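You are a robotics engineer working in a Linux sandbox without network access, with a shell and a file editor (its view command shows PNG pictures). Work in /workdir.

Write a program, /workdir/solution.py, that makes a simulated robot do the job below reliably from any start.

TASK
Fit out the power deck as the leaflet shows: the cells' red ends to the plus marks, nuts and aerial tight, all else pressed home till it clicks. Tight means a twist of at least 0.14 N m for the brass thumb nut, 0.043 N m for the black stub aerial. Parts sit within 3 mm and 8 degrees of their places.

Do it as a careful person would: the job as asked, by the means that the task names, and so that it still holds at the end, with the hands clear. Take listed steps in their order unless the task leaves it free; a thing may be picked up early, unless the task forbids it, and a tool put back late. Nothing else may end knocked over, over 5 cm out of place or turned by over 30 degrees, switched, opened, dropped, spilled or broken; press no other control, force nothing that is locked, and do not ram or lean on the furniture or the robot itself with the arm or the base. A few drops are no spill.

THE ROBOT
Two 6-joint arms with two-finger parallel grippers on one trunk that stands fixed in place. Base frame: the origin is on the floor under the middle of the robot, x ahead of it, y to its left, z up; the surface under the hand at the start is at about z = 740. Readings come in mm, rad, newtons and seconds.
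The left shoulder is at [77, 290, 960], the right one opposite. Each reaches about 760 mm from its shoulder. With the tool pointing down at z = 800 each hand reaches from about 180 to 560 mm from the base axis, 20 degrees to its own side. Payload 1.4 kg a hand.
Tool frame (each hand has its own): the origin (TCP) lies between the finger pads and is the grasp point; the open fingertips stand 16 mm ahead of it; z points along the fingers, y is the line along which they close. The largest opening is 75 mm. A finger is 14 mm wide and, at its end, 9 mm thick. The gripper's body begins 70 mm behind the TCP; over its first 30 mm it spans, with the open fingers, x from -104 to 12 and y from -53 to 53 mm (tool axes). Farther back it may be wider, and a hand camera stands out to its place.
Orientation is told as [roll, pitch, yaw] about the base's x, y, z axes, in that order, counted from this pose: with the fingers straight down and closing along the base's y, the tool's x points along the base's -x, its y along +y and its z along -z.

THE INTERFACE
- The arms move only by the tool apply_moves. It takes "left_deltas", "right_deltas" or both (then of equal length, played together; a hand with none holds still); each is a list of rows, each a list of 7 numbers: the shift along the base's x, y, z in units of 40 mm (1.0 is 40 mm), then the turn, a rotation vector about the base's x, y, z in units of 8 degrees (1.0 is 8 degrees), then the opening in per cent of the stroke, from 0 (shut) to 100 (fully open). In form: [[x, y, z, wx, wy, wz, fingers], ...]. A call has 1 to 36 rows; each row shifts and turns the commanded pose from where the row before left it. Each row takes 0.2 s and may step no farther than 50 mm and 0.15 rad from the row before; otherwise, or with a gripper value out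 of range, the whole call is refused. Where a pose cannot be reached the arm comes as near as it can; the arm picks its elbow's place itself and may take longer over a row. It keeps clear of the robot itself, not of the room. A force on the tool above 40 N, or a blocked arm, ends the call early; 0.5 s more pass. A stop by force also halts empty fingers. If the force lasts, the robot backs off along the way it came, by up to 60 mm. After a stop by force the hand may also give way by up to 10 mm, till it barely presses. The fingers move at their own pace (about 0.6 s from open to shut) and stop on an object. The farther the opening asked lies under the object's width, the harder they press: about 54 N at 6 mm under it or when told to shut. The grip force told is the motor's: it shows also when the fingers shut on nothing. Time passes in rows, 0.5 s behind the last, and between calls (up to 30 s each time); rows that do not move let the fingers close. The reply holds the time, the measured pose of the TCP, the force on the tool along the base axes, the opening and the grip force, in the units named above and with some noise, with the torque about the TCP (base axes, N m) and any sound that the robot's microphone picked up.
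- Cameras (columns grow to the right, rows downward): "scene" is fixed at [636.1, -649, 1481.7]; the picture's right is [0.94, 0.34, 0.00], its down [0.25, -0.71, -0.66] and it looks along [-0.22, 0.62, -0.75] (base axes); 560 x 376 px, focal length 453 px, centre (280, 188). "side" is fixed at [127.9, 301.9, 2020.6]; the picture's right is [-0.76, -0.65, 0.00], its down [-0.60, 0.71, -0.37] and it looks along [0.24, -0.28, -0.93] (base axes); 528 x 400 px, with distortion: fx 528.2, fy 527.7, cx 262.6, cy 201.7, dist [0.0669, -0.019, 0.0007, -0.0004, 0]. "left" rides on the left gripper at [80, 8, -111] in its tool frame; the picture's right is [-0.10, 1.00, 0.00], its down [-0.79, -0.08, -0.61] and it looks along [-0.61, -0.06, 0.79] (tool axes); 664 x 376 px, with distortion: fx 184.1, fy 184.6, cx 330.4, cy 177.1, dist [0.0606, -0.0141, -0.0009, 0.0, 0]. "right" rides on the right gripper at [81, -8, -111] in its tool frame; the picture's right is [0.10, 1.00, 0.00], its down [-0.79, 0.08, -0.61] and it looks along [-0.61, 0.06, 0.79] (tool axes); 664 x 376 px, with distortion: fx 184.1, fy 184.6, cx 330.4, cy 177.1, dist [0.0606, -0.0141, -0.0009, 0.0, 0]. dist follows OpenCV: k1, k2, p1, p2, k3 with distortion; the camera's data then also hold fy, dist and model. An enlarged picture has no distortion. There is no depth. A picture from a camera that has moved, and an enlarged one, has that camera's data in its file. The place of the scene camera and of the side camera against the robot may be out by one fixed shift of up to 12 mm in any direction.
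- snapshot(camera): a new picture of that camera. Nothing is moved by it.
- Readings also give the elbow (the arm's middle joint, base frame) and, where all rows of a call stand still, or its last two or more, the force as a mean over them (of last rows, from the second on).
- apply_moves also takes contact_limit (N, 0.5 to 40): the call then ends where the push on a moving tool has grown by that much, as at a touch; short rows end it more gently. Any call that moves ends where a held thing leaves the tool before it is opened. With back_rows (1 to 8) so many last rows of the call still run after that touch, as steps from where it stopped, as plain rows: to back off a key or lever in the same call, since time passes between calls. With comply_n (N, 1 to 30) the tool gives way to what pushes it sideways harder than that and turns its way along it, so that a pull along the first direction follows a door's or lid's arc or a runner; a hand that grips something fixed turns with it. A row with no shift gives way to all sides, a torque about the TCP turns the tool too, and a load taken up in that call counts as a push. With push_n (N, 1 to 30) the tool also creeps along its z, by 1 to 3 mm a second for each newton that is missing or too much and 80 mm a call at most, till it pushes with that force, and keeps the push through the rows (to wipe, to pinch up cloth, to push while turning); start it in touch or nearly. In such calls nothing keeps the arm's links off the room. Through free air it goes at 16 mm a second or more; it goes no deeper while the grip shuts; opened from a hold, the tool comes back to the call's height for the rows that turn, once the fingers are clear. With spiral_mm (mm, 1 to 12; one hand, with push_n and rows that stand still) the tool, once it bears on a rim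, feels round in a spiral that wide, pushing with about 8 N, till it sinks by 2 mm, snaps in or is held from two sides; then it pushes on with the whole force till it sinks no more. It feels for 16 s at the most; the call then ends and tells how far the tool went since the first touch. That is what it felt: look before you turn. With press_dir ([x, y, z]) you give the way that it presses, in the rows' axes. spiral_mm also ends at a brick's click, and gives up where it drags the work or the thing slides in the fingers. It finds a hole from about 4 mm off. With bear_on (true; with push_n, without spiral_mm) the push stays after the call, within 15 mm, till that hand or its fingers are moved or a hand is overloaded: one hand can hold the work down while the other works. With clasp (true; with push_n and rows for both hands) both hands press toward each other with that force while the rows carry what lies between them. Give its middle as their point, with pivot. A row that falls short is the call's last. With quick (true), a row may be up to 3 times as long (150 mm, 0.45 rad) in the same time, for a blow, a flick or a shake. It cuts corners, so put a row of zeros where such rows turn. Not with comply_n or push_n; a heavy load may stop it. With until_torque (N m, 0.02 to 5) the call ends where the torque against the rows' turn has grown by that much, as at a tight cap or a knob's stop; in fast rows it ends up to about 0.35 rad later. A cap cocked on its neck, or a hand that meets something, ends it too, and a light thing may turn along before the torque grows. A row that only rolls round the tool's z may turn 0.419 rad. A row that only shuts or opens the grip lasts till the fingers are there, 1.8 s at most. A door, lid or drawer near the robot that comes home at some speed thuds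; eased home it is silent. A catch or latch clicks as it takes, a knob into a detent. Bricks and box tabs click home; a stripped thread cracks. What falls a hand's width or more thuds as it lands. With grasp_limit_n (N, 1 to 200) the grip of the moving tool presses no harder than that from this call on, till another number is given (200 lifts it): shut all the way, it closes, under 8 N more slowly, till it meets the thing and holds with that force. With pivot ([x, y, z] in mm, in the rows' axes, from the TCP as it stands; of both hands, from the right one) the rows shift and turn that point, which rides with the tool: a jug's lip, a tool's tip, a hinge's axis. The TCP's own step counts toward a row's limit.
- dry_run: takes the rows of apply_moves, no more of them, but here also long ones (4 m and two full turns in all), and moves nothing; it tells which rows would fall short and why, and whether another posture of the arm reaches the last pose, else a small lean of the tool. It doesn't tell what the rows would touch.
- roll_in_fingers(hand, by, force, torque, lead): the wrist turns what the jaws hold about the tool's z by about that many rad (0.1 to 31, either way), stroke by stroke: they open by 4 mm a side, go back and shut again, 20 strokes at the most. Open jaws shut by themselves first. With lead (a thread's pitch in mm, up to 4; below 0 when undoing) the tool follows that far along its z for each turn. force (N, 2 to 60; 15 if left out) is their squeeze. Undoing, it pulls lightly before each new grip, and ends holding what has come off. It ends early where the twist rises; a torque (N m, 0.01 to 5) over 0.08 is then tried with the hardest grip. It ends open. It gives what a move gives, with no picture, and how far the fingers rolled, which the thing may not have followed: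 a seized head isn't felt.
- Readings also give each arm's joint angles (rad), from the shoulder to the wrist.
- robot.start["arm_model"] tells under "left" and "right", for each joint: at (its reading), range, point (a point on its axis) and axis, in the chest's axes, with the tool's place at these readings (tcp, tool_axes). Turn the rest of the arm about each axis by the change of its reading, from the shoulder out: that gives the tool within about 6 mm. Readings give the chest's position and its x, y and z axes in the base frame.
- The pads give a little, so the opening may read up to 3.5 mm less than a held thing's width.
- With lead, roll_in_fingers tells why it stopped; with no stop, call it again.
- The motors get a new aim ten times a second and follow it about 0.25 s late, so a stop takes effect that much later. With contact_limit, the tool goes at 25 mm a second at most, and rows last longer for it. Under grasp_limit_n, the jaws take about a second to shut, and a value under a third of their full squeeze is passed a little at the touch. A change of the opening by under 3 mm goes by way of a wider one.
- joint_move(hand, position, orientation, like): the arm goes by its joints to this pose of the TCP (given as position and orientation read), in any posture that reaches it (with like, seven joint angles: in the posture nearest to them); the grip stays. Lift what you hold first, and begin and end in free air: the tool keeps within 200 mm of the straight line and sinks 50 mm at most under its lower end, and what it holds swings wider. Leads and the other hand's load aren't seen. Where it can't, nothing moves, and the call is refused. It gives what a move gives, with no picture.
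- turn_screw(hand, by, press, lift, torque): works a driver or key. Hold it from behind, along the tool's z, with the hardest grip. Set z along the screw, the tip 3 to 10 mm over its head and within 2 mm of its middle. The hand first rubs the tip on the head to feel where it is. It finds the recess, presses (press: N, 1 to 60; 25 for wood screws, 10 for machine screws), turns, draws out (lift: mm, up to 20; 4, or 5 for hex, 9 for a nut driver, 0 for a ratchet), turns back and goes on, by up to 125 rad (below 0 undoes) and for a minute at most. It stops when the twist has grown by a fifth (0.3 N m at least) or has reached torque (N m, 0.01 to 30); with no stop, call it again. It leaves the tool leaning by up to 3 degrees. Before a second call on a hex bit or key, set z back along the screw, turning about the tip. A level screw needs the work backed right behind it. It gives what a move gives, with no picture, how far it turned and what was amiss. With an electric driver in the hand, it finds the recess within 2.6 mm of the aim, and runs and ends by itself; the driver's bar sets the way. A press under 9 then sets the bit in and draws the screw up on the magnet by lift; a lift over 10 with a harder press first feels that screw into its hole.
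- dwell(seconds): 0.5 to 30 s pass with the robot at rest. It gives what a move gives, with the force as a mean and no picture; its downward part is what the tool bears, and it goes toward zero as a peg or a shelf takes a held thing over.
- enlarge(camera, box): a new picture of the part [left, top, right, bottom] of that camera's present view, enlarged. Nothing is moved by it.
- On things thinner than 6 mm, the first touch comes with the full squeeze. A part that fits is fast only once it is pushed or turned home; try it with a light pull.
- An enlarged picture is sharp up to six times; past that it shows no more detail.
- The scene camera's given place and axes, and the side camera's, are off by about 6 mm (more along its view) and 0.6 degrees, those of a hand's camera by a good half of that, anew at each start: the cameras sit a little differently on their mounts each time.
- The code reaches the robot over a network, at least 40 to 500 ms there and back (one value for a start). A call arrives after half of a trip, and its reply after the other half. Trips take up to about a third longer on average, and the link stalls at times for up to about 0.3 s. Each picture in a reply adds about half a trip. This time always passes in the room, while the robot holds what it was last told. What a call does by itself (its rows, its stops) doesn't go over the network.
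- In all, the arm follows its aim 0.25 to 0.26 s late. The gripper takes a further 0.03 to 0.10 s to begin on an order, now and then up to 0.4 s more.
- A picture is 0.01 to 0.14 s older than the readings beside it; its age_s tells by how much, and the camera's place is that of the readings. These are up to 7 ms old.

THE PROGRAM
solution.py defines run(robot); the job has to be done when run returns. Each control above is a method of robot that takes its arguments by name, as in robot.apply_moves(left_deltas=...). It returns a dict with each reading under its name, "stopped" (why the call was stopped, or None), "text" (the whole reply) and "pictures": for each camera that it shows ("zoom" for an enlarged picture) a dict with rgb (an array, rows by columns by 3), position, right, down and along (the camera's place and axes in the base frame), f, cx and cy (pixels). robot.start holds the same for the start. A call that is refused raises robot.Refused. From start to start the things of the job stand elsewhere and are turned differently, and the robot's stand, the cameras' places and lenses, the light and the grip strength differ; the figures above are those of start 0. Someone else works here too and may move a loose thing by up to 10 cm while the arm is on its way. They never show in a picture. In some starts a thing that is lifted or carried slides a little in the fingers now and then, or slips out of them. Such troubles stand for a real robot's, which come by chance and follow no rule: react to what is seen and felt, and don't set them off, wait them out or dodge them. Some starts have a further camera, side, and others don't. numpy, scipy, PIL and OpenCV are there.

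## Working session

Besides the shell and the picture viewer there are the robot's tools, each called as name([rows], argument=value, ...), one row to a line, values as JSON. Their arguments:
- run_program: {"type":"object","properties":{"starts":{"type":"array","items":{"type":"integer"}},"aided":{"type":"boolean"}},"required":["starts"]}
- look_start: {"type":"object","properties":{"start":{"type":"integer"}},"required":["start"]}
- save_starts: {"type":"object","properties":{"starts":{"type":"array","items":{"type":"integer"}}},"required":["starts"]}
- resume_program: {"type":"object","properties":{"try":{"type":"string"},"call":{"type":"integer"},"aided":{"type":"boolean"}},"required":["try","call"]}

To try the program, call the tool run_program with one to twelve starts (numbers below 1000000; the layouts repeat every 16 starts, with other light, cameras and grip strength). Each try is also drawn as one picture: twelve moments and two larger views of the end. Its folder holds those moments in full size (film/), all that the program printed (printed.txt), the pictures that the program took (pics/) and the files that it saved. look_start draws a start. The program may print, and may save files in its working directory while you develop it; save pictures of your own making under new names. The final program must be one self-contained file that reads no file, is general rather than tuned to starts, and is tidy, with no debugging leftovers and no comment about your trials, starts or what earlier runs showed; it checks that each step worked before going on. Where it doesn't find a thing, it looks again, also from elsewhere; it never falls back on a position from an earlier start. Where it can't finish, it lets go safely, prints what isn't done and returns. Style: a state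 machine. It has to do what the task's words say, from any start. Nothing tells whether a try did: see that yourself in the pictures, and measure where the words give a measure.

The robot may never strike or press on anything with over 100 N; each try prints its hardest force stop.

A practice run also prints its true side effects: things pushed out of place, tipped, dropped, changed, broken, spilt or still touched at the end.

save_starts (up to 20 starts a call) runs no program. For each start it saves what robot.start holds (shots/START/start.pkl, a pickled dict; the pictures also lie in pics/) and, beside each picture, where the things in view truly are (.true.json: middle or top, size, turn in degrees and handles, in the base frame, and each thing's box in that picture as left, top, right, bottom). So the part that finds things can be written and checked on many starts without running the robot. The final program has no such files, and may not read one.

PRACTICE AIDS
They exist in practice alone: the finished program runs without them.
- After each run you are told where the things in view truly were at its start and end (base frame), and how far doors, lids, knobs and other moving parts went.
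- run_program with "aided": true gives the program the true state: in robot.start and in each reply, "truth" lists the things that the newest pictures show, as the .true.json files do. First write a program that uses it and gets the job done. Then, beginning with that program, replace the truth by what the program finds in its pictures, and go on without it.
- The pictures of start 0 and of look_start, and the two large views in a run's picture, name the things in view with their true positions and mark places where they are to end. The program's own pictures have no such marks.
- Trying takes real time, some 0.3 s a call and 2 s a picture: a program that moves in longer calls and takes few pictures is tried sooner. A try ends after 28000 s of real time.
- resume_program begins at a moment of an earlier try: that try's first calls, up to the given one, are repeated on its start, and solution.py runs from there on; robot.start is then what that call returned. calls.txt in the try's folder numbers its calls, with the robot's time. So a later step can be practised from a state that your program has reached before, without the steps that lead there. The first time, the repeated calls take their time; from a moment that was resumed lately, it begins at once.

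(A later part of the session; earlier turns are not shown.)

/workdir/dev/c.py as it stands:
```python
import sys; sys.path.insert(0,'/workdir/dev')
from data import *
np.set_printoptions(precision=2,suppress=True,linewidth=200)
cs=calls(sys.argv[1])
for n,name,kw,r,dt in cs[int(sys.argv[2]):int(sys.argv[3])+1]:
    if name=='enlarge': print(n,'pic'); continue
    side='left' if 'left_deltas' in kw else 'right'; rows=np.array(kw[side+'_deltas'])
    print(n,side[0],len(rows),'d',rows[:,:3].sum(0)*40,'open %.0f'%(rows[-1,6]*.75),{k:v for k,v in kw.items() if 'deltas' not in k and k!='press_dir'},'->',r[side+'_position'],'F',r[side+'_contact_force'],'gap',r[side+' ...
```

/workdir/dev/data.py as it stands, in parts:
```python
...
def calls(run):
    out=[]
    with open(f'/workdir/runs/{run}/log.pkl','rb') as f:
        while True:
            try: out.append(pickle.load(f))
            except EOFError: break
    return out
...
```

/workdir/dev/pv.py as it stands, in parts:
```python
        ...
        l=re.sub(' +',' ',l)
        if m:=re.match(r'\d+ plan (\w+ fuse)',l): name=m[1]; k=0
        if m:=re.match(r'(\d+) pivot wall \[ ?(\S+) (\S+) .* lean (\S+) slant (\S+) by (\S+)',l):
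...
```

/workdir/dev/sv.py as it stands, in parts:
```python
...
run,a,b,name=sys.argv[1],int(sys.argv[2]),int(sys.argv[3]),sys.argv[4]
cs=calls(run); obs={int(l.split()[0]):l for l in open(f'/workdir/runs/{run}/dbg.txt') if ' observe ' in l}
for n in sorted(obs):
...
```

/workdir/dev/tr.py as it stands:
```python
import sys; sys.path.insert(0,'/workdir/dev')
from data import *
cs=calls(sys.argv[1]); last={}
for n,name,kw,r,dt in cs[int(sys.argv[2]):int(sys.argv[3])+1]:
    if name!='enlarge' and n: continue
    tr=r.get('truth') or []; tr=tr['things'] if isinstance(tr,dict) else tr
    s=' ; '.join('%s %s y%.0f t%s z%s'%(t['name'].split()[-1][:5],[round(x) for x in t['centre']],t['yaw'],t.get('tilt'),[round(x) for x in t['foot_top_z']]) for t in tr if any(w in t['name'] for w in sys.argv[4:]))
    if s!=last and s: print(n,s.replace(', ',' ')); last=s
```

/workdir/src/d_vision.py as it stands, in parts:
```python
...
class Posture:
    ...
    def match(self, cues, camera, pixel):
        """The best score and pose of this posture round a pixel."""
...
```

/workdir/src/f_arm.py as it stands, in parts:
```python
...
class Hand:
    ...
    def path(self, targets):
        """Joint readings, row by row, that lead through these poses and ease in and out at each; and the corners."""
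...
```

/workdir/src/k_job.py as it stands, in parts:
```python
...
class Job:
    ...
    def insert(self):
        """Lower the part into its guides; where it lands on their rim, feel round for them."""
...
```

View /workdir/pics/m.png

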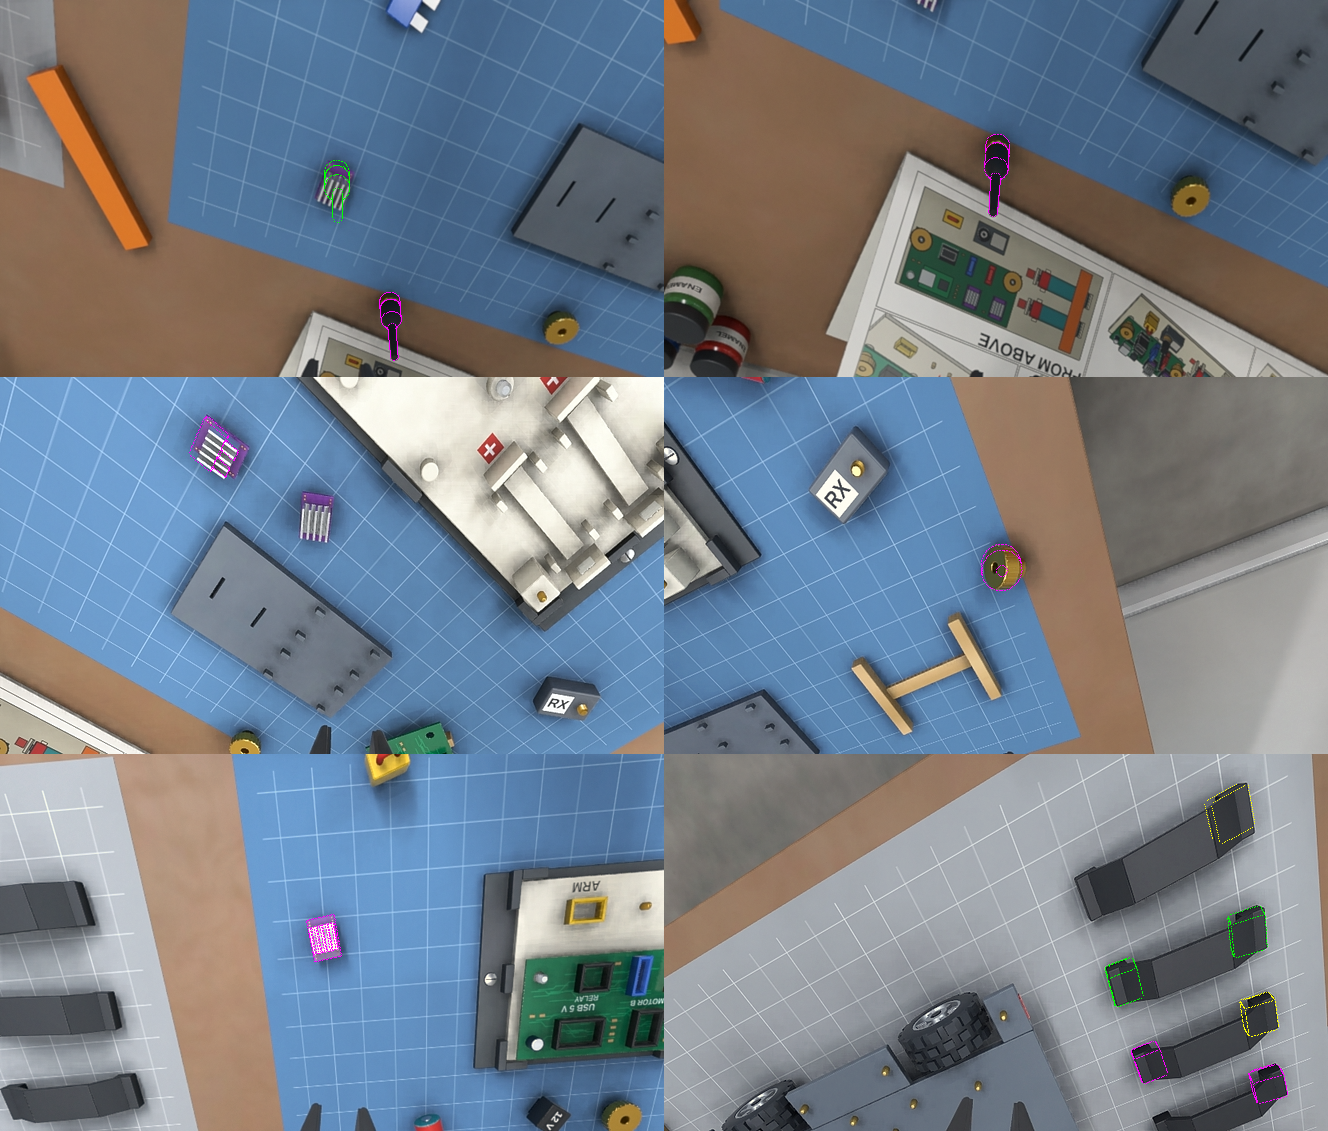

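```bash
cd /workdir; python3 dev/c.py 018_start76 449 462 | cut -c1-140; python3 dev/tr.py 018_start76 430 470 receiver aerial | cut -c1-150; python3 dev/c.py 018_start66 601 610 | cut -c1-140;  python3 - <<'E'
import sys,os; sys.path.insert(0,'/workdir/dev')
from data import *
seen={}
for run in ('018_start76','018_start72','018_start77'):
    for c in calls(run):
        for t in c[3].get('truth') or []: seen[t['name'],run[-2:]]=t
for (n,r),t in seen.items():
    if r=='76' or r=='72' and any(k in n for k in('clamp','driver','relay','charger')) or r=='77' and ('cell' in n or 'red fuse' in n): print(n,t['size'],t.get('foot_top_z'),{k:v for k,v in t.items() if k not in('name','centre','size','foot_top_z','yaw','tilt')} or '')
E
```

```text
449 l 23 d [-227.36 -171.36   14.63] open 0 {} -> [349.8, 206.3, 809.4] F [0.0, 0.8, 0.5] gap 12.0 55.0  
450 pic
451 l 2 d [ 1.58 -0.56 -8.18] open 0 {} -> [352.3, 205.3, 799.9] F [-0.3, 0.4, 0.4] gap 12.0 54.4  
452 l 1 d [-0.38  0.8   0.46] open 0 {} -> [351.2, 206.9, 799.7] F [1.2, -0.6, -0.7] gap 12.0 55.3  
453 l 1 d [0.28 0.59 0.62] open 0 {} -> [351.5, 207.0, 800.0] F [0.2, 1.2, -1.1] gap 12.0 54.9  
454 pic
455 l 1 d [ 0.17  0.32 -2.5 ] open 0 {} -> [352.2, 207.8, 798.9] F [-0.3, -1.0, 1.5] gap 12.0 55.3  
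456 l 1 d [-0.12 -0.01 -2.5 ] open 0 {} -> [351.8, 207.7, 795.9] F [0.7, 0.4, 1.2] gap 12.0 55.3  
457 l 1 d [-0.01 -0.12 -2.49] open 0 {} -> [351.3, 207.7, 794.3] F [1.3, -1.0, 4.9] gap 12.0 55.3  pop
458 l 1 d [ 0.17 -0.19 -2.48] open 0 {} -> [350.9, 207.1, 793.9] F [1.9, 0.7, 9.9] gap 12.0 54.9  
459 l 1 d [ 0.29 -0.2  -2.46] open 0 {} -> [350.8, 207.8, 793.1] F [0.6, -0.6, 14.8] gap 12.0 55.2  
460 pic
461 l 1 d [-0.55  0.15  0.05] open 0 {} -> [350.6, 207.9, 793.1] F [2.4, -0.8, 14.1] gap 12.0 54.6  
462 l 1 d [0. 0. 0.] open 0 {'grasp_limit_n': 12} -> [350.8, 208.1, 792.9] F [0.1, -0.3, 13.1] gap 12.6 14.1  
435 recei [345 217 760] y-45 t0 z[749 770] ; aeria [577 378 771] y-140 t0 z[740 802]
450 recei [345 217 760] y-45 t0 z[749 770] ; aeria [349 211 813] y-64 t0 z[782 844]
454 recei [345 217 760] y-45 t0 z[749 770] ; aeria [350 210 803] y-64 t1 z[772 835]
460 recei [344 217 759] y-45 t0 z[749 770] ; aeria [350 211 798] y-64 t0 z[767 829]
468 recei [344 218 759] y-47 t0 z[749 770] ; aeria [350 211 797] y71 t0 z[766 828]
601 l 1 d [-0.05  0.03 -2.51] open 0 {} -> [350.8, 10.4, 800.6] F [-0.7, -0.5, -1.0] gap 12.2 59.8  
602 l 1 d [-0.28  0.28 -2.47] open 0 {} -> [351.0, 10.7, 799.3] F [-0.2, -0.3, 5.8] gap 12.2 59.4  
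603 l 1 d [-0.22  0.21 -2.5 ] open 0 {} -> [350.5, 10.5, 798.9] F [2.9, -2.3, 10.6] gap 12.2 60.2  
604 pic
605 l 36 d [-0.07 -0.02  2.01] open 0 {} -> [350.9, 10.8, 799.3] F [-1.0, 0.7, 4.0] gap 12.2 59.8  
606 l 1 d [-0.12 -0.03 -2.45] open 0 {} -> [350.9, 10.9, 798.9] F [1.4, -1.8, 8.7] gap 12.2 60.2  
607 pic
608 l 36 d [-0.07 -0.01  2.51] open 0 {} -> [350.1, 10.8, 798.3] F [2.1, -1.1, 4.4] gap 12.2 59.3  pop
609 l 1 d [-0.11 -0.03 -2.51] open 0 {} -> [350.0, 10.9, 797.9] F [1.9, -1.2, 7.4] gap 12.2 60.3  
610 pic
green main board [120.0, 58.0, 11.0] [757.0, 768.0] 
brass thumb nut [22.0, 22.0, 18.0] [759.0, 777.0] 
teal round cell [65.0, 18.0, 18.0] [740.0, 758.0] 
orange cell clamp [16.0, 94.0, 11.0] [740.0, 751.0] 
finned motor driver [16.0, 22.0, 20.0] [740.0, 760.0] 
green charger module [33.0, 22.0, 16.0] [740.0, 756.0] 
red fuse [6.0, 19.0, 20.0] [740.0, 746.0] 
blue fuse [6.0, 19.0, 20.0] [740.0, 746.0] 
black relay [18.0, 16.0, 25.0] [740.0, 765.0] 
grey radio receiver [36.0, 22.0, 21.0] [750.0, 771.0] 
black stub aerial [15.0, 15.0, 62.0] [765.0, 827.0] 
yellow arming link [19.0, 12.0, 33.0] [749.0, 782.0] 
cream power deck [220.0, 100.0, 34.0] [744.0, 778.0] 
board rest [80.0, 64.0, 10.0] [740.0, 750.0] 
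grey cell stand [124.0, 64.0, 13.0] [740.0, 753.0] 
black mudguard [86.0, 22.0, 21.0] [740.0, 761.0] 
power deck leaflet [420.0, 193.0, 265.0] [740.0, 1005.0] 
orange cell clamp [16.0, 94.0, 11.0] [772.0, 783.0] 
finned motor driver [16.0, 22.0, 20.0] [759.0, 779.0] 
green charger module [33.0, 22.0, 16.0] [759.0, 775.0] 
black relay [18.0, 16.0, 25.0] [759.0, 784.0] 
teal round cell [65.0, 18.0, 18.0] [753.0, 772.0] 
orange cell clamp [16.0, 94.0, 11.0] [772.0, 783.0] 
red fuse [6.0, 19.0, 20.0] [760.0, 780.0] 
grey cell stand [124.0, 64.0, 13.0] [740.0, 753.0] 
```

```bash
cd /workdir; python3 - <<'E'
import sys,os; sys.path.insert(0,'/workdir/dev')
from data import *
import collections
R=collections.defaultdict(list)
for run in sorted(r for r in os.listdir('runs') if r.startswith('018')):
    cs=calls(run); kinds=[(int(l.split()[0]),' '.join(l.split()[2:4]).replace(' left','').replace(' right','')) for l in open(f'runs/{run}/dbg.txt') if re.match(r'\d+ plan ',l)]
    for n,name,kw,r,dt in cs[1:]:
        if r.get('heard') in('snap','pop'):
            s='left' if 'left_deltas' in kw else 'right'; k=[x for m,x in kinds if m<=n][-1]; p=cs[n-1][3].get(s+'_contact_force',[0,0,np.nan])
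            R[k,r['heard']].append('%s:%d %.0f>%.0f'%(run[-2:],n,p[2],r[s+'_contact_force'][2]))
for k,v in sorted(R.items()): print(k,' | '.join(v))
E
python3 dev/c.py 018_start76 369 382 | cut -c1-130;python3 dev/c.py 018_start65 204 211 | cut -c1-130
```

```text
('aerial', 'pop') 66:608 nan>4 | 76:457 1>5
('arming link', 'pop') 66:484 9>-1 | 66:516 10>-1
('arming link', 'snap') 64:515 -0>-0 | 66:458 4>6 | 66:492 1>1 | 70:497 2>4 | 76:427 0>4
('blue fuse', 'pop') 78:307 0>1
('cell', 'snap') 77:155 8>7 | 77:219 8>10
('charger', 'snap') 65:181 3>8 | 67:235 1>2 | 68:176 3>7 | 72:148 3>5 | 78:165 2>2
('clamp', 'snap') 65:155 2>5 | 67:204 9>9 | 68:147 0>2 | 72:119 2>4 | 73:113 3>1 | 77:250 1>5 | 78:138 3>4
('driver', 'snap') 65:209 3>2 | 65:288 -0>-0 | 67:323 1>1 | 67:351 2>6 | 68:209 4>6 | 68:259 -0>0 | 72:176 2>0 | 73:252 -0>2 | 73:330 3>7 | 78:218 1>0 | 78:266 3>2
('receiver', 'snap') 66:428 0>3 | 70:471 1>4 | 76:379 1>5 | 77:665 1>3
('red fuse', 'pop') 68:474 0>0 | 68:541 33>34
('red fuse', 'snap') 67:579 9>9 | 77:607 10>9
('relay', 'snap') 67:614 12>9 | 68:649 10>12 | 72:557 9>12
369 l 1 d [-0.43  0.44  0.06] open 0 {} -> [339.6, 212.8, 765.3] F [-2.5, -0.5, 7.0] gap 34.8 54.9  
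370 l 1 d [ 0.1  -0.01 -2.13] open 0 {} -> [339.6, 213.0, 765.1] F [-3.6, -1.8, 10.5] gap 34.8 55.3  
371 l 1 d [ 0.14 -0.03 -2.1 ] open 0 {} -> [339.6, 213.6, 764.2] F [-7.3, -4.7, 20.6] gap 34.8 54.3  
372 l 1 d [-0.5   1.04  3.79] open 0 {} -> [339.6, 213.5, 765.5] F [-1.7, -2.5, 7.4] gap 34.8 54.8  
373 l 1 d [0. 0. 0.] open 41 {'grasp_limit_n': 200} -> [337.5, 215.5, 765.5] F [-2.5, -1.7, 6.0] gap 41.0 0.1  
374 l 5 d [ 0.3   0.12 27.82] open 41 {} -> [340.6, 214.9, 791.5] F [-0.4, 0.0, -1.5] gap 41.0 0.1  
375 pic
376 l 17 d [1.7  1.11 3.84] open 41 {} -> [342.0, 215.7, 795.7] F [0.7, -0.8, 0.3] gap 41.0 0.0  
377 l 1 d [0. 0. 0.] open 0 {'grasp_limit_n': 200} -> [341.0, 214.5, 794.9] F [-0.9, -0.1, -0.3] gap 0.0 32.8  
378 l 1 d [-0.26 -1.33 -8.08] open 0 {} -> [340.7, 214.3, 787.5] F [-0.9, -0.8, 1.1] gap 0.0 32.8  
379 l 1 d [ 0.27 -0.22 -2.97] open 0 {} -> [341.3, 213.6, 785.2] F [-0.5, 0.2, 4.6] gap 0.0 32.9  snap
380 l 1 d [ 0.07  0.05 -2.97] open 0 {} -> [341.0, 214.1, 784.5] F [-1.9, -1.6, 10.7] gap 0.0 32.3  
381 l 1 d [ 0.11 -0.   -2.14] open 0 {} -> [340.9, 214.6, 783.7] F [-0.8, -2.6, 18.7] gap 0.0 32.6  
382 l 1 d [ 0.12 -0.01 -2.13] open 0 {} -> [340.8, 214.8, 783.3] F [-3.4, -2.3, 24.3] gap 0.0 32.7  
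204 l 1 d [ 0.14  0.02 -2.46] open 0 {} -> [412.7, 45.5, 795.8] F [-0.2, 0.6, 1.4] gap 12.6 51.9  
205 l 1 d [ 0.07  0.07 -2.43] open 0 {} -> [413.4, 45.4, 793.3] F [-0.3, -0.2, 0.5] gap 12.6 52.0  
206 l 1 d [-0.18  0.21 -2.44] open 0 {} -> [412.9, 45.3, 790.5] F [-2.5, 0.9, 0.8] gap 12.6 52.2  
207 l 1 d [-0.04  0.13 -2.47] open 0 {} -> [412.9, 46.0, 788.4] F [1.0, -0.9, 2.8] gap 12.6 52.3  
208 l 1 d [ 0.04 -0.02 -2.45] open 0 {} -> [412.8, 45.9, 788.0] F [-0.7, 0.3, 3.0] gap 12.6 52.6  
209 l 1 d [-0.05  0.02  0.04] open 0 {} -> [413.0, 45.8, 787.2] F [-0.5, -0.4, 2.5] gap 12.6 52.0  snap
210 l 1 d [-0.05 -0.1  -2.15] open 0 {} -> [412.9, 45.9, 786.7] F [-3.1, 1.4, 4.5] gap 12.6 52.1  
211 l 1 d [-0.07 -0.07 -2.22] open 0 {} -> [412.7, 45.9, 786.0] F [-2.5, 1.9, 9.1] gap 12.6 52.1  
```

```bash
cd /workdir
python3 - <<'E'
import sys,os; sys.path.insert(0,'/workdir/dev')
from data import *
F=[]
for run in sorted(r for r in os.listdir('runs') if r.startswith('018')):
    cs=calls(run); f=[]
    def step(n):
        c,p=cs[n],cs[n-1]
        if c[1]!='apply_moves' or p[1]!='apply_moves': return None
        s='left' if 'left_deltas' in c[2] else 'right'; r=np.array(c[2][s+'_deltas'])
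        if len(r)!=1 or r[0,2]*40>-2: return None
        return (c[3][s+'_position'][2]-p[3][s+'_position'][2])/(r[0,2]*40),c[3][s+'_contact_force'][2]
    for n in range(2,len(cs)-2):
        a,b,c=step(n),step(n+1),step(n+2)
        if a and b and c and b[0]>.8 and c[0]>.8: f.append(a[1])
    print(run[-2:],len(f),np.percentile(f,[0,50,90,100]).round(1),end=' | ')
print()
for run,n in (('018_start65',12),('018_start77',356),('018_start73',430),('018_start78',451)):
    r=calls(run)[n][3]; s=[k for k in r if 'out of reach' in k][0].split()[0]; print(run,s,r[s+'_position'],r[s+'_orientation'],r[[k for k in r if 'out of reach' in k][0]][:60], len(calls(run)[n][2][s+'_deltas']), calls(run)[n-2][3].get(s+'_position'))
print({k for c in calls('018_start76') if c[1]=='enlarge' for k in c[3]})
E
```

```text
64 20 [-0.6  0.4  1.2  1.4] | 65 19 [-0.6  0.5  1.4  1.5] | 66 18 [-0.4  0.8  5.5 29. ] | 67 22 [-0.1  1.   4.  27.2] | 68 15 [-0.6  0.5  1.3  1.5] | 69 15 [-0.8  0.2  1.1  1.2] | 70 14 [-0.7  0.3  0.6  1.2] | 72 19 [-0.7  0.4  1.1  1.6] | 73 7 [-0.7  0.3  0.8  0.9] | 76 11 [-1.1  0.6  1.   1.1] | 77 21 [-0.8  0.6  1.2  9.8] | 78 13 [-0.8  0.2  0.8  1.2] | 
018_start65 left [181.2, 39.3, 876.6] [0.368, 0.119, -1.314] row 17 (row 17: the arm would meet the robot's body; short b 18 [293.5, 174.4, 895.0]
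018_start77 right [40.5, 67.1, 925.0] [0.005, 0.084, 2.264] row 18 (row 18: the arm would meet the robot's body; short b 19 [292.4, -207.4, 912.1]
018_start73 right [17.6, 101.6, 923.1] [0.026, 0.0, 2.107] row 14 (row 14: the arm would meet the robot's body; short b 16 [269.6, -95.3, 909.6]
018_start78 right [46.9, -16.6, 910.8] [0.129, 0.166, 2.087] row 19 (row 19: the arm would meet the robot's body; short b 23 [476.9, -128.5, 935.0]
{'5.65 times; it has an f, cx and cy of its own', '2.54 times; it has an f, cx and cy of its own', '2.49 times; it has an f, cx and cy of its own', '4.67 times; it has an f, cx and cy of its own', '6.03 times; it has an f, cx and cy of its own', '4.29 times; it has an f, cx and cy of its own', '5.90 times; it has an f, cx and cy of its own', '5.96 times; it has an f, cx and cy of its own', '5.45 times; it has an f, cx and cy of its own', '3.11 times; it has an f, cx and cy of its own', '4.91 times; it has an f, cx and cy of its own', '3.00 times; it has an f, cx and cy of its own', '2.48 times; it has an f, cx and cy of its own', '3.02 times; it has an f, cx and cy of its own', '2.40 times; it has an f, cx and cy of its own', '3.34 times; it has an f, cx and cy of its own', '2.71 times; it has an f, cx and cy of its own', '2.70 times; it has an f, cx and cy of its own', '5.82 times; it has an f, cx and cy of its own', '5.88 times; it has an f, cx and cy of its own', '2.98 times; it has an f, cx and cy of its own', '4.31 times; it has an f, cx and cy of its own', '2.57 times; it has an f, cx and cy of its own', '5.27 times; it has an f, cx and cy of its own', '1.39 times; it has an f, cx and cy of its own', '4.16 times; it has an f, cx and cy of its own', '5.11 times; it has an f, cx and cy of its own', 'text', '4.56 times; it has an f, cx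 and cy of its own', '2.76 times; it has an f, cx and cy of its own', '5.78 times; it has an f, cx and cy of its own', '5.34 times; it has an f, cx and cy of its own', '5.81 times; it has an f, cx and cy of its own', '3.44 times; it has an f, cx and cy of its own', '2.96 times; it has an f, cx and cy of its own', '5.51 times; it has an f, cx and cy of its own', '2.83 times; it has an f, cx and cy of its own', '2.50 times; it has an f, cx and cy of its own', '2.56 times; it has an f, cx and cy of its own', '5.84 times; it has an f, cx and cy of its own', '3.35 times; it has an f, cx and cy of its own', '2.64 times; it has an f, cx and cy of its own', 'pictures', '4.84 times; it has an f, cx and cy of its own', 'stopped', '4.32 times; it has an f, cx and cy of its own', '5.80 times; it has an f, cx and cy of its own', '5.53 times; it has an f, cx and cy of its own', '2.55 times; it has an f, cx and cy of its own', '5.67 times; it has an f, cx and cy of its own', '5.59 times; it has an f, cx and cy of its own', '3.01 times; it has an f, cx and cy of its own', '5.86 times; it has an f, cx and cy of its own', '3.52 times; it has an f, cx and cy of its own', '4.23 times; it has an f, cx and cy of its own', '5.93 times; it has an f, cx and cy of its own', 'truth', '3.56 times; it has an f, cx and cy of its own', '5.77 times; it has an f, cx and cy of its own', '3.24 times; it has an f, cx and cy of its own', '6.04 times; it has an f, cx and cy of its own'}
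```

```bash
cd /workdir; wc -l src/*.py dev/*.py | tail -50; cat src/a_geom.py src/b_kin.py src/c_shapes.py
```

```text
    12 dev/bias.py
     8 dev/c.py
    22 dev/cal.py
    36 dev/data.py
    22 dev/det.py
    34 dev/e1.py
    84 dev/e2.py
    14 dev/e3.py
    19 dev/e4.py
    61 dev/e5.py
    36 dev/e6.py
    74 dev/e7.py
    13 dev/e8.py
     4 dev/ed.py
    63 dev/fake.py
    48 dev/fit_fingers.py
    45 dev/fit_parts.py
    41 dev/fit_tips.py
    30 dev/held.py
    25 dev/kin_err.py
    50 dev/kin_fit.py
    19 dev/kin_test.py
    13 dev/lag.py
    19 dev/lag2.py
    18 dev/lag3.py
     7 dev/lay.py
    31 dev/log.py
    20 dev/m_deck.py
    49 dev/m_parts.py
    18 dev/mos.py
    18 dev/ob.py
    32 dev/plan.py
    14 dev/plot.py
    28 dev/prof.py
    17 dev/pv.py
    18 dev/sb.py
    12 dev/sheet.py
    28 dev/st.py
    21 dev/stiff.py
    28 dev/sum.py
     9 dev/sv.py
    10 dev/t.py
    29 dev/t1.py
    76 dev/t2.py
    57 dev/t3.py
     8 dev/tr.py
    36 dev/v.py
     6 dev/wrap.py
    47 dev/x_run.py
  3869 total
import functools
import itertools
import math

import cv2
import numpy as np
from scipy import ndimage, spatial
from scipy.spatial.transform import Rotation

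# ---------------------------------------------------------------------------
# Geometry: poses are 4 x 4 matrices, lengths are in mm, angles in rad
# ---------------------------------------------------------------------------

TABLE_Z = 740.0
DEG = math.pi / 180
DOWN = np.array([0.0, 0.0, -1.0])
TOOL_DOWN = np.diag([-1.0, 1.0, -1.0])


def rot(vector):
    return cv2.Rodrigues(np.asarray(vector, float).reshape(3, 1))[0]


def rotvec(matrix):
    return Rotation.from_matrix(matrix[:3, :3]).as_rotvec()


def rot_x(a):
    return rot([a, 0, 0])


def rot_y(a):
    return rot([0, a, 0])


def rot_z(a):
    return rot([0, 0, a])


def pose(place=(0, 0, 0), turn=None):
    out = np.eye(4)
    out[:3, 3] = place
    if turn is not None:
        out[:3, :3] = turn
    return out


def inv(p):
    return pose(-p[:3, :3].T @ p[:3, 3], p[:3, :3].T)


def apply(p, points):
    return np.asarray(points, float) @ p[:3, :3].T + p[:3, 3]


def shifted(p, by):
    out = p.copy()
    out[:3, 3] += by
    return out


def twist(x):
    """The pose of a shift x[:3] and a rotation vector x[3:6]."""
    return pose(x[:3], rot(x[3:6]))


def untwist(p):
    return np.r_[p[:3, 3], rotvec(p)]


def difference(a, b):
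    """Shift and rotation vector, in base axes, that lead from pose a to pose b."""
    return np.r_[b[:3, 3] - a[:3, 3], rotvec(b[:3, :3] @ a[:3, :3].T)]


def apart(a, b):
    """How far two poses are from each other, a turn counting as at 100 mm from its axis."""
    return norm(difference(a, b) * [1, 1, 1, 100, 100, 100])


def moved(p, by):
    return pose(p[:3, 3] + by[:3], rot(by[3:6]) @ p[:3, :3])


def motion_at(lever):
    """The matrix that carries a small shift and turn over to a point `lever` away."""
    out = np.eye(6)
    out[:3, 3:] = np.cross(np.eye(3), lever).T
    return out


def yaw_of(p):
    return math.atan2(p[1, 0], p[0, 0])


def level(p, z):
    """The upright pose at height z that is nearest to p."""
    return pose([*p[:2, 3], z], rot_z(yaw_of(p)))


def wrap(a):
    return (a + math.pi) % (2 * math.pi) - math.pi


def norm(v):
    return float(np.linalg.norm(v))


def unit(v):
    return np.asarray(v, float) / norm(v)


def eased(rows):
    """Shares of a way, row by row, that start and end gently."""
    return (1 - np.cos(np.arange(1, rows + 1) * math.pi / rows)) / 2


def turned_about(point, turn):
    return pose(point - turn @ point, turn)


def tool_pose(position, orientation):
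    return pose(position, Rotation.from_euler('xyz', orientation).as_matrix() @ TOOL_DOWN)


# ---------------------------------------------------------------------------
# Arm kinematics
# ---------------------------------------------------------------------------

JOINTS = [0, 1, 3, 4, 5, 6]
UPRIGHT = np.array([0, 0, 90, 90, 90, 0]) * DEG


class Kinematics:
    """Forward and inverse kinematics of one arm, from the robot's own arm model."""

    def __init__(self, start, side):
        model = start['arm_model'][side]
        chest = pose(start['chest position'])
        at = np.array(model['at'])[JOINTS]
        self.limits = np.array(model['range'])[JOINTS]
        self.points, self.axes = [], []
        link = chest
        for point, axis, turn in zip(np.array(model['point'])[JOINTS], np.array(model['axis'])[JOINTS], UPRIGHT - at):
            self.points.append(apply(link, point))
            self.axes.append(np.round(link[:3, :3] @ unit(axis)))
            link = link @ turned_about(point, rot(unit(axis) * turn))
        self.points, self.axes = np.array(self.points), np.array(self.axes)
        self.tcp = pose(apply(link, model['tcp']), TOOL_DOWN)
        self.foot = np.r_[self.points[0, :2], 0.0]
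        wrist = np.r_[self.points[5, :2], self.points[4, 2]]
        self.wrist_in_tool = apply(inv(self.tcp), wrist)
        self.wrist_drop = self.points[3, 2] - wrist[2]

    def frames(self, q):
        """The tool's pose, and each joint's point and axis, at joint angles q."""
        link, points, axes = np.eye(4), [], []
        for point, axis, turn in zip(self.points, self.axes, q - UPRIGHT):
            points.append(apply(link, point))
            axes.append(link[:3, :3] @ axis)
            link = link @ turned_about(point, rot(axis * turn))
        return link @ self.tcp, np.array(points), np.array(axes)

    def forward(self, q):
        return self.frames(q)[0]

    def inverse(self, tool):
        """Joint angles for a tool pose, or None where the wrist is too far out."""
        wrist = apply(tool, self.wrist_in_tool) - self.foot
        azimuth = math.atan2(wrist[1], wrist[0])
        turn = rot_z(-azimuth) @ tool[:3, :3] @ TOOL_DOWN
        pitch = math.atan2(turn[0, 2], turn[2, 2])
        lean = -math.asin(np.clip(turn[1, 2], -1, 1))
        roll = math.atan2(turn[1, 0], turn[1, 1])
        shoulder, elbow, knuckle = ((p - self.foot)[[0, 2]] for p in self.points[1:4])
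        reach = np.array([norm(wrist[:2]) + self.wrist_drop * math.sin(pitch),
                          wrist[2] + self.wrist_drop * math.cos(pitch)]) - shoulder
        upper, fore = elbow - shoulder, knuckle - elbow
        a, b, c = norm(upper), norm(fore), norm(reach)
        if not abs(a - b) + 20 < c < a + b - 0.5:
            return None
        rise = math.atan2(reach[1], reach[0])
        q2 = math.atan2(upper[1], upper[0]) - rise - math.acos((a * a + c * c - b * b) / (2 * a * c))
        q23 = math.atan2(fore[1], fore[0]) - rise + math.acos((b * b + c * c - a * a) / (2 * b * c))
        return UPRIGHT + [azimuth * self.axes[0, 2], q2, q23 - q2, pitch - q23,
                          lean * self.axes[4, 0], roll * self.axes[5, 2]]

    def margin(self, q):
        """How far the nearest joint is from its end; the elbow must also stay bent."""
        room = np.minimum(q - self.limits[:, 0], self.limits[:, 1] - q)
        return float(min(room.min(), q[2] - 0.36))

    def length(self, start, end):
        """How many rows at full pace the way by the joints takes."""
        poses = [self.forward(start + (end - start) * share) for share in np.linspace(0, 1, 7)]
        steps = np.array([difference(a, b) for a, b in zip(poses, poses[1:])])
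        return 6 * max(np.linalg.norm(steps[:, :3], axis=1).max() / 42, np.linalg.norm(steps[:, 3:], axis=1).max() / 0.13)


# ---------------------------------------------------------------------------
# Shapes: things are made of convex solids whose edges may be rounded
# ---------------------------------------------------------------------------

PALETTE = np.array([(215, 212, 200), (230, 230, 235), (180, 185, 195), (88, 95, 110), (55, 58, 68), (36, 37, 42),
                    (200, 165, 65), (205, 165, 30), (190, 50, 55), (215, 115, 45), (30, 115, 75), (55, 150, 165),
                    (45, 85, 195), (110, 50, 150), (160, 125, 85)])
(CREAM, WHITE, STEEL, GREY, SLATE, BLACK,
 BRASS, YELLOW, RED, ORANGE, GREEN, TEAL,
 BLUE, PURPLE, WOOD) = range(len(PALETTE))


class Solid:
    """The hull of two rings of corners, grown all round by `rounding`."""

    def __init__(self, lower, upper, colour, rounding=0.0, smooth=False, trust=1.0, crease=0.4):
        self.rings = np.array([lower, upper], float)
        if self.normals()[-1] @ (self.rings[1].mean(0) - self.rings[0].mean(0)) < 0:
            self.rings = self.rings[:, ::-1]
        self.colour, self.rounding, self.smooth = colour, rounding, smooth
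        self.trust, self.crease = trust, crease

    def placed(self, where):
        return Solid(*apply(where, self.rings), self.colour, self.rounding, self.smooth, self.trust, self.crease)

    def normals(self):
        """Outward normals of the sides, then of the lower and the upper end."""
        lower, upper = self.rings
        ahead, above = np.roll(lower, -1, 0), np.roll(upper, -1, 0)
        sides = np.cross(above - lower, upper - ahead)
        ends = [np.cross(ring - ring[0], np.roll(ring, -1, 0) - ring[0]).sum(0) for ring in self.rings]
        normals = np.vstack([sides, -ends[0], ends[1]])
        return normals / np.linalg.norm(normals, axis=1, keepdims=True)

    def faces(self):
        lower, upper = self.rings
        return [*np.stack([lower, np.roll(lower, -1, 0), np.roll(upper, -1, 0), upper], 1), lower, upper]


def box(x, y, width, depth, z0, z1, colour, rounding=0.0, **look):
    corners = np.array([[-1, -1], [1, -1], [1, 1], [-1, 1]]) * [width / 2 - rounding, depth / 2 - rounding] + [x, y]
    return Solid(*(np.c_[corners, np.full(4, z)] for z in (z0 + rounding, z1 - rounding)), colour, rounding, **look)


def cylinder(x, y, diameter, z0, z1, colour, rounding=0.0, top=None, sides=24, **look):
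    angles = np.arange(sides) * 2 * math.pi / sides
    circle = np.c_[np.cos(angles), np.sin(angles)] / math.cos(math.pi / sides) ** 0.6
    rings = [np.c_[circle * (d / 2 - rounding) + [x, y], np.full(sides, z)]
             for d, z in ((diameter, z0 + rounding), (top or diameter, z1 - rounding))]
    return Solid(*rings, colour, rounding, smooth=True, **look)


def socket(x, y, width, depth, z0, z1, colour, wall=2.5, lead=1.2, **look):
    """Four walls round a hole, bevelled at its mouth."""
    section = [(0, z0), (0, z1), (wall - lead, z1), (wall, z1 - lead), (wall, z0)]
    mitres = [[(x + i * (width / 2 - inset), y + j * (depth / 2 - inset), z) for inset, z in section]
              for i, j in ((-1, -1), (1, -1), (1, 1), (-1, 1))]
    return [Solid(mitres[k - 1], mitres[k], colour, **look) for k in range(4)]


def patch(x, y, width, depth, z, colour, trust=1.0):
    """A flat mark on a level face."""
    return box(x, y, width, depth, z, z + 0.02, colour, trust=trust, crease=0)


def spot(x, y, diameter, z, colour, trust=1.0):
    """A round mark or hole on a level face."""
    return cylinder(x, y, diameter, z, z + 0.02, colour, trust=trust, crease=0)


class Shape:
    """Solids in one frame, with points along their edges to be matched against pictures."""

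    def __init__(self, solids, spacing=1.2, counts=None):
        self.solids = solids
        self.corners = np.vstack([s.rings.reshape(-1, 3) for s in solids])
        self.colours = np.array([s.colour for s in solids])
        edges, planes, self.first_plane = [], [], []
        for index, solid in enumerate(solids):
            normals, (lower, upper) = solid.normals(), solid.rings
            n, sides = len(lower), normals[:-2]
            for a, b, other, crease in ((lower, np.roll(lower, -1, 0), normals[[-2] * n], solid.crease),
                                        (upper, np.roll(upper, -1, 0), normals[[-1] * n], solid.crease),
                                        (lower, upper, np.roll(sides, 1, 0), 0 if solid.smooth else solid.crease)):
                edges.append(np.c_[a, b, sides, other, np.tile([solid.rounding, solid.trust, crease, index], (n, 1))])
            anchors = np.vstack([lower, lower[:1], upper[:1]])
            self.first_plane.append(sum(map(len, planes)))
            planes.append(np.c_[normals, (normals * anchors).sum(1) + 0.55 * solid.rounding - 0.06])
        edges, self.planes = np.vstack(edges), np.vstack(planes)
        lengths = np.linalg.norm(edges[:, 3:6] - edges[:, :3], axis=1)
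        self.counts = np.diff(np.round(np.r_[0, np.cumsum(lengths)] / spacing)).astype(int) if counts is None else counts
        which = np.repeat(np.arange(len(edges)), self.counts)
        along = (np.arange(len(which)) - (np.cumsum(self.counts) - self.counts)[which] + 0.5) / self.counts[which]
        e = edges[which]
        self.points = e[:, :3] + (e[:, 3:6] - e[:, :3]) * along[:, None]
        self.tangents = (e[:, 3:6] - e[:, :3]) / lengths[which, None]
        self.face_a, self.face_b = e[:, 6:9], e[:, 9:12]
        self.rounding, self.trust, self.crease = e[:, 12:15].T
        self.owner = e[:, 15].astype(int)

    def cloud(self):
        """Points all over the shape, for keeping clear of it."""
        size = np.ptp(self.corners, axis=0)
        top, _ = self.surface_from(self.corners.mean(0) + [0, 0, 2000], int(size[0] * size[1] / 14))
        return np.vstack([(self.points + self.rounding[:, None] * (self.face_a + self.face_b) / 2)[::2], top])

    def edges_from(self, eye):
        """Every edge point as it shows from `eye`, its outward direction and its weight (0 if it faces away)."""
        view = eye - self.points
        sees_a, sees_b = (self.face_a * view).sum(1) > 0, (self.face_b * view).sum(1) > 0
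        middle = self.face_a + self.face_b
        middle /= np.linalg.norm(middle, axis=1, keepdims=True)
        outward = np.cross(self.tangents, view)
        outward /= np.linalg.norm(outward, axis=1, keepdims=True) * np.where((outward * middle).sum(1) < 0, -1, 1)[:, None]
        outline = sees_a != sees_b
        points = self.points + self.rounding[:, None] * np.where(outline[:, None], outward, middle)
        return points, outward, self.trust * np.where(outline, 1.0, self.crease * sees_a), outline

    def crossings(self, origins, directions, grow=0.0):
        """Where rays enter and leave each solid, in lengths of their direction vectors."""
        normals = self.planes[:, :3].T.astype(np.float32)
        room = (self.planes[:, 3] + grow).astype(np.float32) - origins.astype(np.float32) @ normals
        speed = directions.astype(np.float32) @ normals
        speed[speed == 0] = 1e-9
        when = room / speed
        return (np.maximum.reduceat(np.where(speed < 0, when, -np.inf), self.first_plane, axis=1),
                np.minimum.reduceat(np.where(speed > 0, when, np.inf), self.first_plane, axis=1))

    def surface_from(self, eye, count):
        """Points scattered over what shows from `eye`, and the solids that they lie on."""
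        low, high = self.corners.min(0), self.corners.max(0)
        rays = low + (high - low) * (np.arange(3 * count)[:, None] * [0.8191725, 0.6710436, 0.5497005] % 1) - eye
        enter, leave = self.crossings(eye[None], rays, 0.08)
        enter = np.where(enter < leave, enter, np.inf)
        hit = np.resize(np.flatnonzero(np.isfinite(enter.min(1))), count)
        return eye + rays[hit] * enter[hit].min(1, keepdims=True), enter[hit].argmin(1)

    def hides(self, points, eye, grow=0.0):
        enter, leave = self.crossings(points, eye - points, grow)
        return ((enter < leave) & (leave > 0.001) & (enter < 1)).any(1)

    def distance(self, points):
        """About how far each point lies outside the shape; negative inside."""
        outside = points.astype(np.float32) @ self.planes[:, :3].T.astype(np.float32) - self.planes[:, 3].astype(np.float32)
        return np.maximum.reduceat(outside, self.first_plane, axis=1).min(1)
```

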